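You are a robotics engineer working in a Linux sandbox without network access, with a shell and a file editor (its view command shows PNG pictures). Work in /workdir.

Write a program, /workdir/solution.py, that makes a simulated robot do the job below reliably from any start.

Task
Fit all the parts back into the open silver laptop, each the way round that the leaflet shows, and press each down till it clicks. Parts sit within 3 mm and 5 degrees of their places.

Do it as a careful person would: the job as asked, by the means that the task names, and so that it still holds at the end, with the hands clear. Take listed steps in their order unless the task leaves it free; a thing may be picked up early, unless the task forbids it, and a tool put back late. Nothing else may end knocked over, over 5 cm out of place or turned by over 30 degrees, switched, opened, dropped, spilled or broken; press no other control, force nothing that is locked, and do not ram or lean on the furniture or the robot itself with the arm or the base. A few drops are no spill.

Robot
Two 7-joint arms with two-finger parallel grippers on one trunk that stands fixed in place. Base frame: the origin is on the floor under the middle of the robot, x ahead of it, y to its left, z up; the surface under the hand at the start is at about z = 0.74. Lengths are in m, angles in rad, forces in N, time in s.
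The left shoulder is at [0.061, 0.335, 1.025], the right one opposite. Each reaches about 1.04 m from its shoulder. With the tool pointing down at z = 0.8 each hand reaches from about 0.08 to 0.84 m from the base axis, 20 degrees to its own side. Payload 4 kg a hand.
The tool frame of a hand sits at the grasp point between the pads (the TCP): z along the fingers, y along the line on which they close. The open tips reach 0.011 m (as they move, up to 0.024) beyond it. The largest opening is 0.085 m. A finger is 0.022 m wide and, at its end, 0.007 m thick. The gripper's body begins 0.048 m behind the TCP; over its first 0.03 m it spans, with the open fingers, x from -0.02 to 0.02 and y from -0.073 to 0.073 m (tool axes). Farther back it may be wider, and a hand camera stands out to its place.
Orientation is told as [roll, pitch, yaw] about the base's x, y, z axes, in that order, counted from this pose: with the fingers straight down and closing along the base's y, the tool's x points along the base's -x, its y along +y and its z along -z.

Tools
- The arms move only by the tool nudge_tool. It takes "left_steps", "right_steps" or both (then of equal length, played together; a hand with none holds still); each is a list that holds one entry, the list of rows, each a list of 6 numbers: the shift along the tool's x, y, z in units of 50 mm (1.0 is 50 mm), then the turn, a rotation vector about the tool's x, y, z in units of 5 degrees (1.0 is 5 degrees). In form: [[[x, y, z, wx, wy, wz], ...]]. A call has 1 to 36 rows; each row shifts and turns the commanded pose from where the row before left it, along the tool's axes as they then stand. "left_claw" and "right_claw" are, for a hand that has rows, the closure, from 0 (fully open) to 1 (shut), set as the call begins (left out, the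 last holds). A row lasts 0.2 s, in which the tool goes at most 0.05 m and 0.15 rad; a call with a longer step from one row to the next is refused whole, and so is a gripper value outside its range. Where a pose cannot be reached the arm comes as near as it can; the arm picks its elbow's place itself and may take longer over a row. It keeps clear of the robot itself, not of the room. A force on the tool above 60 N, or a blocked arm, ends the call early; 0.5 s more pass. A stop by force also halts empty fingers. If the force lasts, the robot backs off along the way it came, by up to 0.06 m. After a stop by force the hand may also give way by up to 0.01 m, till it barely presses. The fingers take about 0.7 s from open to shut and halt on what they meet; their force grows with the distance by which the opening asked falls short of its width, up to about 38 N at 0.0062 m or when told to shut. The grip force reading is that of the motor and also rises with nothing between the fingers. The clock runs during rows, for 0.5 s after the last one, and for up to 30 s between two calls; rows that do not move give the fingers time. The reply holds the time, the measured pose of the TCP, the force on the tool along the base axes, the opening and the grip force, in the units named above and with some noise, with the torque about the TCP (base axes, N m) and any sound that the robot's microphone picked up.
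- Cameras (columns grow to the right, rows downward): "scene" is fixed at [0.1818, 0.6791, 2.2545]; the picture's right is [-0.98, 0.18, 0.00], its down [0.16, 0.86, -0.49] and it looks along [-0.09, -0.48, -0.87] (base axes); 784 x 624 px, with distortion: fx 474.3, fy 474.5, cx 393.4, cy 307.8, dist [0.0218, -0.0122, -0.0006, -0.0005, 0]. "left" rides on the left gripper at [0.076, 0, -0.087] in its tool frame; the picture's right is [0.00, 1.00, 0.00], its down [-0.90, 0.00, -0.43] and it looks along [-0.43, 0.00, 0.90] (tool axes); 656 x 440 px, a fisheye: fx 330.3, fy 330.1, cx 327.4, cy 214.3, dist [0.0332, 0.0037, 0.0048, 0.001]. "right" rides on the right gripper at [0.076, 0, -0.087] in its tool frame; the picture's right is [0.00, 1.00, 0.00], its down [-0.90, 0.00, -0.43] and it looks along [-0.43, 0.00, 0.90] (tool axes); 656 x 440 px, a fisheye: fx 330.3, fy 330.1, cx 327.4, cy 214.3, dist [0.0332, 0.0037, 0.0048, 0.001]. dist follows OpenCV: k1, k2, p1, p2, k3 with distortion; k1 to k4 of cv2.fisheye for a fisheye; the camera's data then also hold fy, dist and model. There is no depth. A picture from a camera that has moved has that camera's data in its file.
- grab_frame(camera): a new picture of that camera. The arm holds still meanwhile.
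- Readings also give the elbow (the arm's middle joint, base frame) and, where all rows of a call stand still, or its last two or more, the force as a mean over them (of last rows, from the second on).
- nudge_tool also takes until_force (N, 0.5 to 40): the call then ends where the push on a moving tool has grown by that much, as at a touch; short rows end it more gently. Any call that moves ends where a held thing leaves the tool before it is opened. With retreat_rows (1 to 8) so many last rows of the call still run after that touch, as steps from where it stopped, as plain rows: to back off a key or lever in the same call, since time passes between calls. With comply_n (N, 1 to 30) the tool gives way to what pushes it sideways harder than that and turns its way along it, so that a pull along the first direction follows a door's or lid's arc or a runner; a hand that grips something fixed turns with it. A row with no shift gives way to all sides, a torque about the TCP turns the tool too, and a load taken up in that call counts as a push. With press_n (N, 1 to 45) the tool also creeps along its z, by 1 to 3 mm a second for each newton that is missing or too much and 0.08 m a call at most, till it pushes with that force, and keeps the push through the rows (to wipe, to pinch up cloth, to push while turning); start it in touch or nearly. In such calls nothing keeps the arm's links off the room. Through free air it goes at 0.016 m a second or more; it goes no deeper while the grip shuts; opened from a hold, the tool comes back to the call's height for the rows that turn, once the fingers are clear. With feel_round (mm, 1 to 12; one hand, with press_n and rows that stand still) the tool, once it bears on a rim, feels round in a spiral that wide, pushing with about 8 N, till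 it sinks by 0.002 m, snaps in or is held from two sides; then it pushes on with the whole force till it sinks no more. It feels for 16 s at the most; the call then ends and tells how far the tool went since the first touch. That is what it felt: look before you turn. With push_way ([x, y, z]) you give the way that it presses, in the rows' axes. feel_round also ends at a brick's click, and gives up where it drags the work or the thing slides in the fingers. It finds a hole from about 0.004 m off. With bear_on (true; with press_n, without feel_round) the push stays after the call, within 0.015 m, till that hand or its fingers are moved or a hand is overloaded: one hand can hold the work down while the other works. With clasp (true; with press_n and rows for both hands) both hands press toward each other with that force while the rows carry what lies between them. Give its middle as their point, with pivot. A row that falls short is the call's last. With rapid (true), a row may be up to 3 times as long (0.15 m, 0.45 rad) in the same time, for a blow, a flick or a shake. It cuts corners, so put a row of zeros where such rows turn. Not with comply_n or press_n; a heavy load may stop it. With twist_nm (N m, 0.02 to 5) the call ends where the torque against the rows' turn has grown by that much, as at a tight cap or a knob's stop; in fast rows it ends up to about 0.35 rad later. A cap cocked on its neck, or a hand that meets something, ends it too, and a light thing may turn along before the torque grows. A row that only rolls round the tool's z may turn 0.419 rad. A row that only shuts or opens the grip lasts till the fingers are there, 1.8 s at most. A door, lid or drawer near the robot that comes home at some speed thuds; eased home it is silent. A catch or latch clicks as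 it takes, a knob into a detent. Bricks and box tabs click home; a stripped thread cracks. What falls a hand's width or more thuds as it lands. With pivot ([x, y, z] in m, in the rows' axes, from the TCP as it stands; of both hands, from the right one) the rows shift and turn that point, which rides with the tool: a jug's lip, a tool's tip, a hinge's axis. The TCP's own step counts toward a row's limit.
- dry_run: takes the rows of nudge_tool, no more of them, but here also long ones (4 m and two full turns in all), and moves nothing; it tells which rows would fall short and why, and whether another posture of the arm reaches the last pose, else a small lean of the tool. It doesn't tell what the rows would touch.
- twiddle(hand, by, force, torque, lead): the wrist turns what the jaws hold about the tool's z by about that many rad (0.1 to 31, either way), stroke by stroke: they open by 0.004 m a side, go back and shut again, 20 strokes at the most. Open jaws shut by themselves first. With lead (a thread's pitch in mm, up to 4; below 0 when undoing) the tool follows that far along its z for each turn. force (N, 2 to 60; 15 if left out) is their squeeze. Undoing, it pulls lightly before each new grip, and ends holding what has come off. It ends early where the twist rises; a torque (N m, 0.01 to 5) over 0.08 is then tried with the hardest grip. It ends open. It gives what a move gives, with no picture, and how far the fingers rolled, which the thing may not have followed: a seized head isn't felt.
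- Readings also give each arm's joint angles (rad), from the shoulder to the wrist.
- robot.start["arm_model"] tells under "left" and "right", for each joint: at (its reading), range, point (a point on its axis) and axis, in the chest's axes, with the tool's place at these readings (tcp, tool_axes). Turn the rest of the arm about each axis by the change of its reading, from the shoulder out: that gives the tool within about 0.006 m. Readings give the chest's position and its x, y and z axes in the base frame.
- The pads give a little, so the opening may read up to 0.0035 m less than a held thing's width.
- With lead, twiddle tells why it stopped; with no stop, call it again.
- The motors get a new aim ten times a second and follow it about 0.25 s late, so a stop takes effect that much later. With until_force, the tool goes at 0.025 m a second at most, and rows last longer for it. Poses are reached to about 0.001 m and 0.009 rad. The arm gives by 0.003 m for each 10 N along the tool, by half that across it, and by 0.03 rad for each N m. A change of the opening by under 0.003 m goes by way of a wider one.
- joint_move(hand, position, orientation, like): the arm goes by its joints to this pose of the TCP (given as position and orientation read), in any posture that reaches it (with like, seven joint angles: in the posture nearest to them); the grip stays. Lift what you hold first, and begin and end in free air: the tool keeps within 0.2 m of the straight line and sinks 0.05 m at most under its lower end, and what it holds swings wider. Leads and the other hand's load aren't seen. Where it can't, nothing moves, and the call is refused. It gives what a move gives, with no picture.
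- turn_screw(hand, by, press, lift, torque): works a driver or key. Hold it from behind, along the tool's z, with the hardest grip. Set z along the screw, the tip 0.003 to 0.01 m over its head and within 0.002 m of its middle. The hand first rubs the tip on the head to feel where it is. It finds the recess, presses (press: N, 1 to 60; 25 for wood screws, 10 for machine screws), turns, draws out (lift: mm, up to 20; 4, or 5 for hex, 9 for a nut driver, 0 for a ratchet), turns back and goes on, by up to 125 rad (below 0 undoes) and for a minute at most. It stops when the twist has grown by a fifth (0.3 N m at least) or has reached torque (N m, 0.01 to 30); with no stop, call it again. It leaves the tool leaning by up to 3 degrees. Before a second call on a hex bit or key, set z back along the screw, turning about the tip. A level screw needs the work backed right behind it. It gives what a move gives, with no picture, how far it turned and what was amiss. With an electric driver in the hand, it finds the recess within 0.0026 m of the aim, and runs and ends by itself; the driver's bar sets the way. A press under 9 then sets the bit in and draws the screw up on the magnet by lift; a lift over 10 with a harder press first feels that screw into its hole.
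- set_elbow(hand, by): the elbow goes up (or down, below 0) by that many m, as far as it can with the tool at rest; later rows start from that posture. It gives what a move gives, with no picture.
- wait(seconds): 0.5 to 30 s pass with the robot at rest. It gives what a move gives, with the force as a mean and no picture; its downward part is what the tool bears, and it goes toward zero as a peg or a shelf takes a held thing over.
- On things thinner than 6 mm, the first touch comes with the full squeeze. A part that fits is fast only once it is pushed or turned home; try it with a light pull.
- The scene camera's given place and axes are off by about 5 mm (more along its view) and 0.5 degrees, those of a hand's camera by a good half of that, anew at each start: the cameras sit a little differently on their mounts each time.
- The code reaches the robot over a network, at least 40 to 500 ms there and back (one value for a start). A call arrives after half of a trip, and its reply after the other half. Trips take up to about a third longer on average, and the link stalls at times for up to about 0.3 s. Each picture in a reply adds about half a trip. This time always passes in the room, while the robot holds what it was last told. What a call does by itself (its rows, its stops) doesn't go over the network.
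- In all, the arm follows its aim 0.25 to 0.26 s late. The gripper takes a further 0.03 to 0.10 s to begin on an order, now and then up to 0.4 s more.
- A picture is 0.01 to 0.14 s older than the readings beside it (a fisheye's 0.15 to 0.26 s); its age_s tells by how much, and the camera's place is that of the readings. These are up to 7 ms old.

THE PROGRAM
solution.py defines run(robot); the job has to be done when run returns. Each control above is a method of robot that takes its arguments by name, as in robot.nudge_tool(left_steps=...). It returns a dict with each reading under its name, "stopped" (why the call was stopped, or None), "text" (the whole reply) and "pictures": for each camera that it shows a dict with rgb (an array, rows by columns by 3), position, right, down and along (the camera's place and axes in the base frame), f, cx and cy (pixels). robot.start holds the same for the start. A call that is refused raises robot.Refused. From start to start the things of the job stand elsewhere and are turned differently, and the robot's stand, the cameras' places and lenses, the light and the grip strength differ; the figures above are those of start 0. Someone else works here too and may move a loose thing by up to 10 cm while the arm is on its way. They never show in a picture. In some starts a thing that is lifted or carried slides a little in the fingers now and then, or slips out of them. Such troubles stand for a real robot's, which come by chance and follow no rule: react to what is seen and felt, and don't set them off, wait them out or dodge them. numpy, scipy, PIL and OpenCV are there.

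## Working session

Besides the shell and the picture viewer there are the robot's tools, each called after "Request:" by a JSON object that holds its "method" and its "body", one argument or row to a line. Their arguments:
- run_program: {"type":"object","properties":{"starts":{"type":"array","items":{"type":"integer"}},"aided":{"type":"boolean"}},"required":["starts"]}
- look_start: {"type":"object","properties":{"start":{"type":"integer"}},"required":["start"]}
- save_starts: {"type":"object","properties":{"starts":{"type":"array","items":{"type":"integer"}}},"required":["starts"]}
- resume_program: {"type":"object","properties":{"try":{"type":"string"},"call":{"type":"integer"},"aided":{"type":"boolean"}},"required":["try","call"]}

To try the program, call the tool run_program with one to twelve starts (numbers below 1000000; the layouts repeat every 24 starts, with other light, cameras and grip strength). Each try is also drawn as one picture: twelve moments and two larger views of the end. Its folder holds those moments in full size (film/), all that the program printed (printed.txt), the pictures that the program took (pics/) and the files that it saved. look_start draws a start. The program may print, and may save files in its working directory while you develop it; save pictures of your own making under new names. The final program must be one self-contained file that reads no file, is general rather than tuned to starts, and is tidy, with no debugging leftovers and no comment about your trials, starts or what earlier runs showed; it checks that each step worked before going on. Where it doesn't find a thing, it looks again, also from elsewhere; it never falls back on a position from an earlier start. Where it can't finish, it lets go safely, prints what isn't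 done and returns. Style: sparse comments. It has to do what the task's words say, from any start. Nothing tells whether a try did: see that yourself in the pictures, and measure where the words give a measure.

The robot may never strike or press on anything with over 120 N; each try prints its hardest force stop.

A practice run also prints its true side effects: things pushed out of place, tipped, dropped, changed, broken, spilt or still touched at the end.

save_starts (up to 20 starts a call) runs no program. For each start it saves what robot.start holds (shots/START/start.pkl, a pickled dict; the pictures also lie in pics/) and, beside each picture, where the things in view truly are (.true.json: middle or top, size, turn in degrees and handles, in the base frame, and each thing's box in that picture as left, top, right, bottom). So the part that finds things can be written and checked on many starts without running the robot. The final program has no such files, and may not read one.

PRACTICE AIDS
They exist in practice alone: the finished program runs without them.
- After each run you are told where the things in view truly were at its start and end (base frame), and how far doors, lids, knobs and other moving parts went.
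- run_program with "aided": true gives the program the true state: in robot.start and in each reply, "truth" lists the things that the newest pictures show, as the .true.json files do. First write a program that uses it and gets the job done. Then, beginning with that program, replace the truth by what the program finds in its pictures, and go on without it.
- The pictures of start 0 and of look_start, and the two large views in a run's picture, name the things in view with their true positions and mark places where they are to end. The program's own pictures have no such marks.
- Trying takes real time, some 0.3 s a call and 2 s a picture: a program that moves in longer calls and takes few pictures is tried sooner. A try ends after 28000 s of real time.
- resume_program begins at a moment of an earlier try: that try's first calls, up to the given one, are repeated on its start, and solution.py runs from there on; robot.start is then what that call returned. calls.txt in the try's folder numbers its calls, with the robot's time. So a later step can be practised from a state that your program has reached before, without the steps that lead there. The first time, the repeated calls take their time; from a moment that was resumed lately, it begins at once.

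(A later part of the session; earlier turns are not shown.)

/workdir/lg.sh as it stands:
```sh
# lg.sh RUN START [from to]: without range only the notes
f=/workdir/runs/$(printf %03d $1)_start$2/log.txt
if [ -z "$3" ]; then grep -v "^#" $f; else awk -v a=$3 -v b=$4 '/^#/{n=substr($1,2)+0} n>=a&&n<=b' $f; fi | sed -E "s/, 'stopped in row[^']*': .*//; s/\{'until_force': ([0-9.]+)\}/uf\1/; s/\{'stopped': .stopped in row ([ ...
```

```bash
cd /workdir && W=150 sh lg.sh 35 8 | awk '/disk done/{f=1} f' | head -110
```

```text
  install disk done at call 201 t=422.4
  == speaker insert left cost 0.6 w=22 frame (0 0 26.6 0) to (703.6 58.3 750.6 -89.6)
  see speaker r=0.02 0.98 (547.7 159.2 740 56.7) T(548 159 740 -123 t0)
  grasp w=0.0222 (1 0 27.2 0)
  INJECT speaker
  !! advance TEST DROP
  see speaker r=0.28 0.22 (553.9 42.9 750.6 0.2 23.6 135.6) T(590 247 740 80 t180)
  recognise_wrong_side 1.08 (590.3 246 740 80.1)
  recognise_wrong_side 0.78 (543 377.9 740 0)
  == speaker overturn left cost 9.7 w=22 frame (-11.5 0 24.6 0 58 180) to (593.8 269.5 765.1 0 -56 110.1)
  see speaker r=0.02 0.00 False T(590 247 740 80 t180) T(337 139 740 162 t0)
  recognise_wrong_side 1.09 (590.3 247 740 80.3)
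  recognise_wrong_side 0.29 (584.3 243.9 740 80.2)
  grasp w=0.0221 (-10.7 0 25.2 0 58 180)
  see speaker r=0.28 0.95 (594.3 270.8 740 110.2) T(594 271 740 110 t0)
  recognise_wrong_side 0.17 (594.5 270.8 740 110.2)
  recognise_wrong_side 0.57 (533.6 103.6 740 1)
  == speaker insert left cost 1.7 w=44 frame (0 0 25.9 -90) to (703.6 58.3 750.6 -89.6)
  see speaker r=0.02 0.89 (594.9 271.3 741.4 1.2 0.4 110.5) T(594 271 740 110 t0)
  recognise_wrong_side 0.09 (594.8 271.4 740 110.2)
  recognise_wrong_side 0.02 (608.4 278.1 740 111.3)
  grasp w=0.0442 (0 0.9 26.2 -90)
  check_hold 0.98 0.98 (0 1 26.2 -90) -> (706.4 58.9 793.4 -0.2 0.1 -89.2) T(706 59 793 91 t0)
  fit_laptop 0.95 (618.3 -73.4 740 -89.3)
  lower clicks 2 (0.6 0.4 0.6 -0.1 0 0)
  install speaker done at call 241 t=517.5
  == speaker insert right cost 0.6 w=22 frame (0 0 26.6 180) to (705.9 -204.3 750.6 -89.3)
  see speaker r=0.02 0.98 (337 138.6 740 161.2) T(337 139 740 162 t0)
  grasp w=0.0221 (0.7 0 26.4 180)
  INJECT speaker
  !! advance TEST DROP
  see speaker r=0.28 0.93 (568.9 -4.9 753.5 0.1 0 24.9) T(569 -5 753 25 t2)
  recognise_wrong_side 0.48 (631.9 -90.8 756.1 22.1 1.1 -1)
  recognise_wrong_side 0.74 (577.4 35.2 751.3 1.3 0.7 90.9)
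  == speaker insert right cost 1.7 w=44 frame (0 0 25.9 90) to (705.9 -204.3 750.6 90.7)
  see speaker r=0.02 0.95 (568.9 -5.4 753.8 1.7 -0.4 24.5) T(569 -5 753 25 t2)
  recognise_wrong_side 0.00 False
  recognise_wrong_side 0.10 (576.2 -23.6 751.7 -2.2 -1.5 30.5)
  triangulate 0.80 (569 -5.5 754 24.6)
  !! grasp the fingers did not close on it as they should
  == speaker insert right cost 3.9 w=22 frame (0 0 26.6 180) to (705.9 -204.3 750.6 -89.3)
  see speaker r=0.02 0.93 (571.6 -3.7 753.9 0.6 -0.2 23.6) T(571 -4 753 24 t2)
  recognise_wrong_side 0.41 (571.7 -3.7 753.4 0.3 -0.7 23.7)
  recognise_wrong_side 0.17 (589.1 -3.5 749.6 4.2 -0.2 88.5)
  triangulate 0.91 (571.7 -3.8 754.1 23.5)
  !! grasp the fingers did not close on it as they should
  see speaker r=0.28 0.91 (570.7 -2.1 753.3 -0.1 0.6 23.1) T(571 -2 753 24 t2)
  recognise_wrong_side 0.32 (701.2 -127.9 752.4 0.3 0.7 89.8)
  recognise_wrong_side 0.70 (578 35.4 752.8 0.6 0.3 90.8)
  == speaker shift right cost 3.9 w=22 frame (-12 0 26.6 180) to (410 10 740 23.1)
  see speaker r=0.02 0.90 (570.7 -2.1 753.5 0.6 0.2 23.2) T(571 -2 753 24 t2)
  recognise_wrong_side 0.35 (570.7 -2 752.6 1.2 -0.2 23.1)
  recognise_wrong_side 0.33 (590.9 15.9 753.6 6.7 0.1 86.8)
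  triangulate 0.92 (571.1 -1.6 754.4 23.1)
  !! grasp the fingers did not close on it as they should
  == speaker shift right cost 3.8 w=22 frame (12 0 26.6 180) to (410 10 740 23.1)
  see speaker r=0.02 0.90 (570.9 -1.9 753.8 0.2 -0.2 23.1) T(571 -2 753 24 t2)
  recognise_wrong_side 0.29 (570.3 -2.2 752.1 0.7 0.6 22.9)
  recognise_wrong_side 0.20 (581.2 17.1 752.3 -0.3 -1.4 88.6)
  triangulate 0.92 (571.4 -1.7 754.6 23)
  !! grasp the fingers did not close on it as they should
  == speaker insert right cost 3.9 w=44 frame (0 0 25.9 -90) to (705.9 -204.3 750.6 -89.3)
  see speaker r=0.02 0.93 (571.2 -2.9 753.6 1.6 -0.7 23.3) T(571 -3 753 23 t2)
  recognise_wrong_side 0.04 (569.3 -0.7 750.3 25.1 2.1 21)
  recognise_wrong_side 0.00 False
  triangulate 0.95 (571.1 -2.5 754.2 23)
  grasp w=0.0411 (0 -0.4 27.3 -90)
  !! advance stopped in row 3 (right hand): the held thing left the tool
  see speaker r=0.28 0.93 (572 -3.3 752.6 0.6 -0.2 22.8) T(572 -3 753 23 t2)
  recognise_wrong_side 0.50 (658.6 -136.2 754.7 23.3 0.1 91.1)
  recognise_wrong_side 0.68 (591.2 -133.3 753.6 -1.4 -0.5 91.3)
  == speaker shift right cost 4.3 w=44 frame (0 -12 25.9 -90) to (410 10 740 22.8)
  see speaker r=0.02 0.95 (571.9 -2.6 753.6 1.4 0.5 22.5) T(572 -3 753 23 t2)
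  recognise_wrong_side 0.00 False
  recognise_wrong_side 0.00 False
  triangulate 0.95 (571.7 -2.5 753.9 22.5)
  grasp w=0.0404 (0 -11.7 27.6 -90)
  !! set_down stopped in row 4 (right hand): the held thing left the tool
  see speaker r=0.28 0.91 (571.5 -3.6 753.1 1 0 22.9) T(572 -4 753 23 t2)
  recognise_wrong_side 0.55 (691.3 2.3 751.3 -0.9 22.4 -1.1)
  recognise_wrong_side 0.69 (591.6 -141 752.7 -1.6 -0.5 91.1)
  == speaker shift right cost 4.3 w=44 frame (0 12 25.9 -90) to (410 10 740 22.9)
  see speaker r=0.02 0.91 (571.4 -3.6 753.9 1.2 -0.9 23.4) T(572 -4 753 23 t2)
  recognise_wrong_side 0.02 (570 -1.9 750.4 23 1 21.6)
  recognise_wrong_side 0.11 (566.5 12.3 753.8 -0.8 -0.5 24.5)
  triangulate 0.93 (571.4 -3.4 754.1 23.3)
  grasp w=0.0408 (0 12.8 27.5 -90)
  !! set_down stopped in row 4 (right hand): the held thing left the tool
  see speaker r=0.28 0.94 (572.2 -5.1 753.2 -0.4 -0.2 24) T(573 -5 753 24 t0)
  recognise_wrong_side 0.33 (696.7 -126.8 752.1 -0.2 -1 91.7)
  recognise_wrong_side 0.55 (679.4 86 753.6 0.4)
  == speaker insert right cost 6.6 w=44 frame (0 0 25.9 -90) to (705.9 -204.3 750.6 -89.3)
  see speaker r=0.02 0.92 (572.6 -4.9 752.6 0.1 0.2 23.7) T(573 -5 753 24 t0)
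  recognise_wrong_side 0.00 False
  recognise_wrong_side 0.00 False
  triangulate 0.90 (572.6 -4.4 753.6 24.1)
  !! grasp the fingers did not close on it as they should
  == speaker shift left cost 6.6 w=22 frame (-12 0 26.6 0) to (410 10 740 23.9)
  see speaker r=0.02 0.97 (573.7 -4.5 753.1 -0.3 -0.6 24) T(573 -5 753 24 t0)
  recognise_wrong_side 0.16 (587.2 11.5 752 0.1 1.3 88.6)
  recognise_wrong_side 0.44 (542.7 3.9 748.7 2.7 -0.2 0.5)
  triangulate 0.82 (572.9 -4.8 753.5 24)
  !! grasp the fingers did not close on it as they should
  == speaker shift left cost 6.0 w=22 frame (12 0 26.6 0) to (410 -20 740 23.9)
  see speaker r=0.02 0.93 (572.5 -5.1 753.6 -0.5 0 24) T(573 -5 753 24 t0)
  recognise_wrong_side 0.00 False
  recognise_wrong_side 0.28 (542.3 1.7 755.6 2.6 2.6 1.2)
  triangulate 0.95 (572.4 -5.1 753.9 23.9)
  !! grasp the fingers did not close on it as they should
  see speaker r=0.28 0.91 (572 -5.2 753.7 -0.1 0.1 24) T(573 -5 753 24 t0)
```

```bash
cd /workdir && W=190 sh lg.sh 35 8 252 285; ls runs/035_start8 | head -80 | tr '\n' ' '; cat dev/pv.py
```

```text
#252 r n=1 d=[0.0,0.0,0.0] {'claw': 0.705} p=[575.4,-5.0,819.0] o=[0.0,-0.002,-2.792] F=[-0.19,0.1,-0.37] w=0.0252 g=0.1 
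#253 r n=1 d=[0.0,0.0,0.0] {'claw': 0.812} p=[575.4,-5.0,819.0] o=[0.0,-0.002,-2.786] F=[-0.19,-0.15,0.38] w=0.0162 g=0.0 
#254 r n=5 d=[-0.0,-0.0,-50.0]  p=[575.0,-5.9,870.5] o=[0.0,0.0,-2.786] F=[-0.5,0.6,0.1] w=0.0162 g=0.1 
  !! advance TEST DROP
#255 r n=3 d=[0.0,0.0,0.0] {'claw': 0.6} p=[575.2,-5.9,869.7] o=[0.0,0.0,-2.786] F=[-0.26,0.0,-0.09] w=0.0343 g=0.1 
#256 r n=3 d=[-0.0,-0.0,-25.0]  p=[574.0,-6.8,894.5] o=[0.0,0.0,-2.786] F=[1.1,-0.7,-0.2] w=0.0343 g=0.0 
#257 r n=3 d=[-4.7,0.1,0.5] {'claw': 0.0} p=[570.4,-8.5,893.5] o=[0.0,0.0,-2.794] F=[-0.12,0.17,-0.19] w=0.085 g=0.1 
#258 grab right 
#258 creep (0.3 0.1 0.1 0 -0.1 0)
  see speaker r=0.28 0.93 (568.9 -4.9 753.5 0.1 0 24.9) T(569 -5 753 25 t2)
  recognise_wrong_side 0.48 (631.9 -90.8 756.1 22.1 1.1 -1)
  recognise_wrong_side 0.74 (577.4 35.2 751.3 1.3 0.7 90.9)
  == speaker insert right cost 1.7 w=44 frame (0 0 25.9 90) to (705.9 -204.3 750.6 90.7)
#259 r n=13 d=[-2.1,-2.2,74.3] {'claw': 0.341} p=[570.5,-5.4,818.8] o=[0.002,0.002,2.007] F=[-0.15,0.03,0.29] w=0.056 g=0.2 
#260 grab right 
#260 creep (0.2 0.1 0.1 0.1 0 0)
  see speaker r=0.02 0.95 (568.9 -5.4 753.8 1.7 -0.4 24.5) T(569 -5 753 25 t2)
  recognise_wrong_side 0.00 False
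  recognise_wrong_side 0.10 (576.2 -23.6 751.7 -2.2 -1.5 30.5)
#261 r n=4 d=[-0.4,60.4,-0.0]  p=[514.3,-31.5,819.0] o=[0.002,0.002,2.007] F=[-0.47,0.08,0.0] w=0.056 g=0.2 
#262 grab right 
#262 creep (0 -0.1 -0.1 0)
#263 r n=5 d=[-0.3,-120.2,-0.0]  p=[623.9,22.3,818.3] o=[0.004,0.002,2.007] F=[0.61,0.13,0.17] w=0.056 g=0.0 
#264 grab right 
#264 creep (-0.1 0.1 0.1 0)
#265 r n=4 d=[0.4,60.4,-0.1]  p=[568.8,-3.1,817.5] o=[-0.002,0.0,2.007] F=[-0.76,-0.35,0.18] w=0.056 g=0.1 
  triangulate 0.80 (569 -5.5 754 24.6)
#266 r n=13 d=[0.6,0.2,38.0] uf5 p=[569.1,-6.2,782.4] o=[-0.005,0.002,1.998] F=[0.3,-0.6,2.6] w=0.0563 g=0.3 
#267 r n=1 d=[-0.5,-0.1,1.7] uf5 p=[569.6,-5.9,782.2] o=[-0.007,0.002,1.997] F=[0.8,-2.3,3.8] w=0.0563 g=1.0 
#268 r n=1 d=[-0.4,0.3,1.6] uf5 p=[570.0,-5.6,781.8] o=[-0.01,0.003,1.997] F=[2.0,-1.9,5.3] w=0.0563 g=0.9 
#269 r n=1 d=[-0.3,0.6,1.3] uf5 p=[570.3,-5.5,781.5] o=[-0.014,0.004,1.997] F=[1.9,-2.5,6.3] w=0.0567 g=1.4 
#270 r n=1 d=[-0.4,0.8,1.1] uf5 p=[570.5,-5.4,781.0] o=[-0.019,0.003,1.995] F=[3.1,-1.4,8.4] w=0.0572 g=2.8 
#271 r n=2 d=[0.0,0.0,0.0] {'claw': 0.553} p=[571.0,-3.9,785.8] o=[-0.017,0.0,2.0] F=[2.46,-1.16,12.91] w=0.0392 g=4.2 
#272 r n=3 d=[0.0,0.0,0.0] {'claw': 0.341} p=[570.9,-3.8,786.7] o=[-0.017,-0.002,2.0] F=[0.0,-0.11,0.24] w=0.0558 g=0.2 
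#273 r n=3 d=[0.0,0.0,-25.0]  p=[566.9,-5.2,799.9] o=[-0.007,0.002,2.0] F=[-0.1,-0.8,1.0] w=0.0558 g=0.1 
  !! grasp the fingers did not close on it as they should
#274 r n=1 d=[0.0,0.0,-11.5]  p=[566.3,-3.6,812.6] o=[-0.005,0.002,2.0] F=[0.1,-0.3,-0.3] w=0.0558 g=0.2 
  == speaker insert right cost 3.9 w=22 frame (0 0 26.6 180) to (705.9 -204.3 750.6 -89.3)
#275 r n=14 d=[3.1,-2.5,-7.6] {'claw': 0.6} p=[570.4,-4.9,819.8] o=[0.002,0.002,-2.714] F=[0.24,0.42,-0.17] w=0.0341 g=0.1 
#276 grab right 
#276 creep (0.2 -0.3 -0.1 0 -0.1 -0.1)
  see speaker r=0.02 0.93 (571.6 -3.7 753.9 0.6 -0.2 23.6) T(571 -4 753 24 t2)
  recognise_wrong_side 0.41 (571.7 -3.7 753.4 0.3 -0.7 23.7)
  recognise_wrong_side 0.17 (589.1 -3.5 749.6 4.2 -0.2 88.5)
#277 r n=4 d=[0.4,59.6,0.1]  p=[597.5,-58.0,819.2] o=[0.002,0.002,-2.716] F=[0.07,-0.36,0.09] w=0.0341 g=0.0 
#278 grab right 
#278 creep (0 0.1 0.1 0)
#279 r n=5 d=[-0.4,-120.2,-0.2]  p=[546.7,49.8,819.7] o=[0.002,0.002,-2.716] F=[-0.23,0.63,0.12] w=0.0341 g=0.0 
#280 grab right 
#280 creep (0.1 0.3 0.3 0 -0.1 0)
#281 r n=4 d=[0.1,59.5,0.0]  p=[570.3,-4.0,821.4] o=[0.0,-0.004,-2.709] F=[0.23,-0.54,-0.33] w=0.0341 g=0.0 
  triangulate 0.91 (571.7 -3.8 754.1 23.5)
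#282 r n=12 d=[0.2,0.7,37.9] uf5 p=[571.5,-3.5,785.1] o=[0.0,-0.003,-2.726] F=[-0.2,-0.4,-0.1] w=0.0341 g=0.1 STOP12: touch"
#283 r n=2 d=[0.0,0.0,0.0] {'claw': 0.812} p=[572.1,-2.8,787.8] o=[-0.002,0.002,-2.726] F=[0.02,0.6,2.76] w=0.016 g=0.2 
#284 r n=3 d=[0.0,0.0,0.0] {'claw': 0.6} p=[570.8,-3.5,785.3] o=[-0.003,0.0,-2.725] F=[0.21,-0.22,1.23] w=0.034 g=0.0 
#285 r n=3 d=[0.0,0.0,-25.0]  p=[571.8,-2.9,809.8] o=[-0.003,0.002,-2.725] F=[0.2,-0.2,0.0] w=0.034 g=0.0 
  !! grasp the fingers did not close on it as they should
bare.png calls.txt film film.png log.txt pics printed.txt solution.py state132.pkl state146.pkl state160.pkl state174.pkl state187.pkl state201.pkl state241.pkl state545.pkl state56.pkl state72.pkl v002.jpg v004.jpg v007.jpg v009.jpg v012.jpg v014.jpg v016.jpg v019.jpg v021.jpg v023.jpg v026.jpg v040.jpg v042.jpg v044.jpg v046.jpg v052.jpg v059.jpg v065.jpg v075.jpg v087.jpg v089.jpg v091.jpg v093.jpg v106.jpg v108.jpg v112.jpg v114.jpg v116.jpg v126.jpg v134.jpg v139.jpg v148.jpg v153.jpg v162.jpg v168.jpg v176.jpg v181.jpg v189.jpg v195.jpg v204.jpg v216.jpg v218.jpg v229.jpg v231.jpg v237.jpg v244.jpg v258.jpg v260.jpg v262.jpg v264.jpg v276.jpg v278.jpg v280.jpg v287.jpg v289.jpg v291.jpg v293.jpg v300.jpg v302.jpg v304.jpg v311.jpg v313.jpg import cv2,numpy as np,sys
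# pv.py RUN START mode n...   mode f full, c centre crop
d=f'/workdir/runs/{int(sys.argv[1]):03d}_start{sys.argv[2]}'; a=[]
for n in sys.argv[4:]:
    im=cv2.imread(f'{d}/v{int(n):03d}.jpg')
    if sys.argv[3]=='c': im=cv2.resize(im[150:370,218:438],None,fx=1.5,fy=1.5,interpolation=cv2.INTER_CUBIC)
    cv2.putText(im,n,(5,15),0,.5,(0,0,255)); a.append(im)
k=min(len(a),2 if sys.argv[3]=='f' else 4); a+=[a[0]*0]*(-len(a)%k)
cv2.imwrite('/workdir/pics/a.png',np.vstack([np.hstack(a[i:i+k]) for i in range(0,len(a),k)]))
```

```bash
cd /workdir && python3 dev/pv.py 35 8 f 260 276
```

```text
(no output)
```

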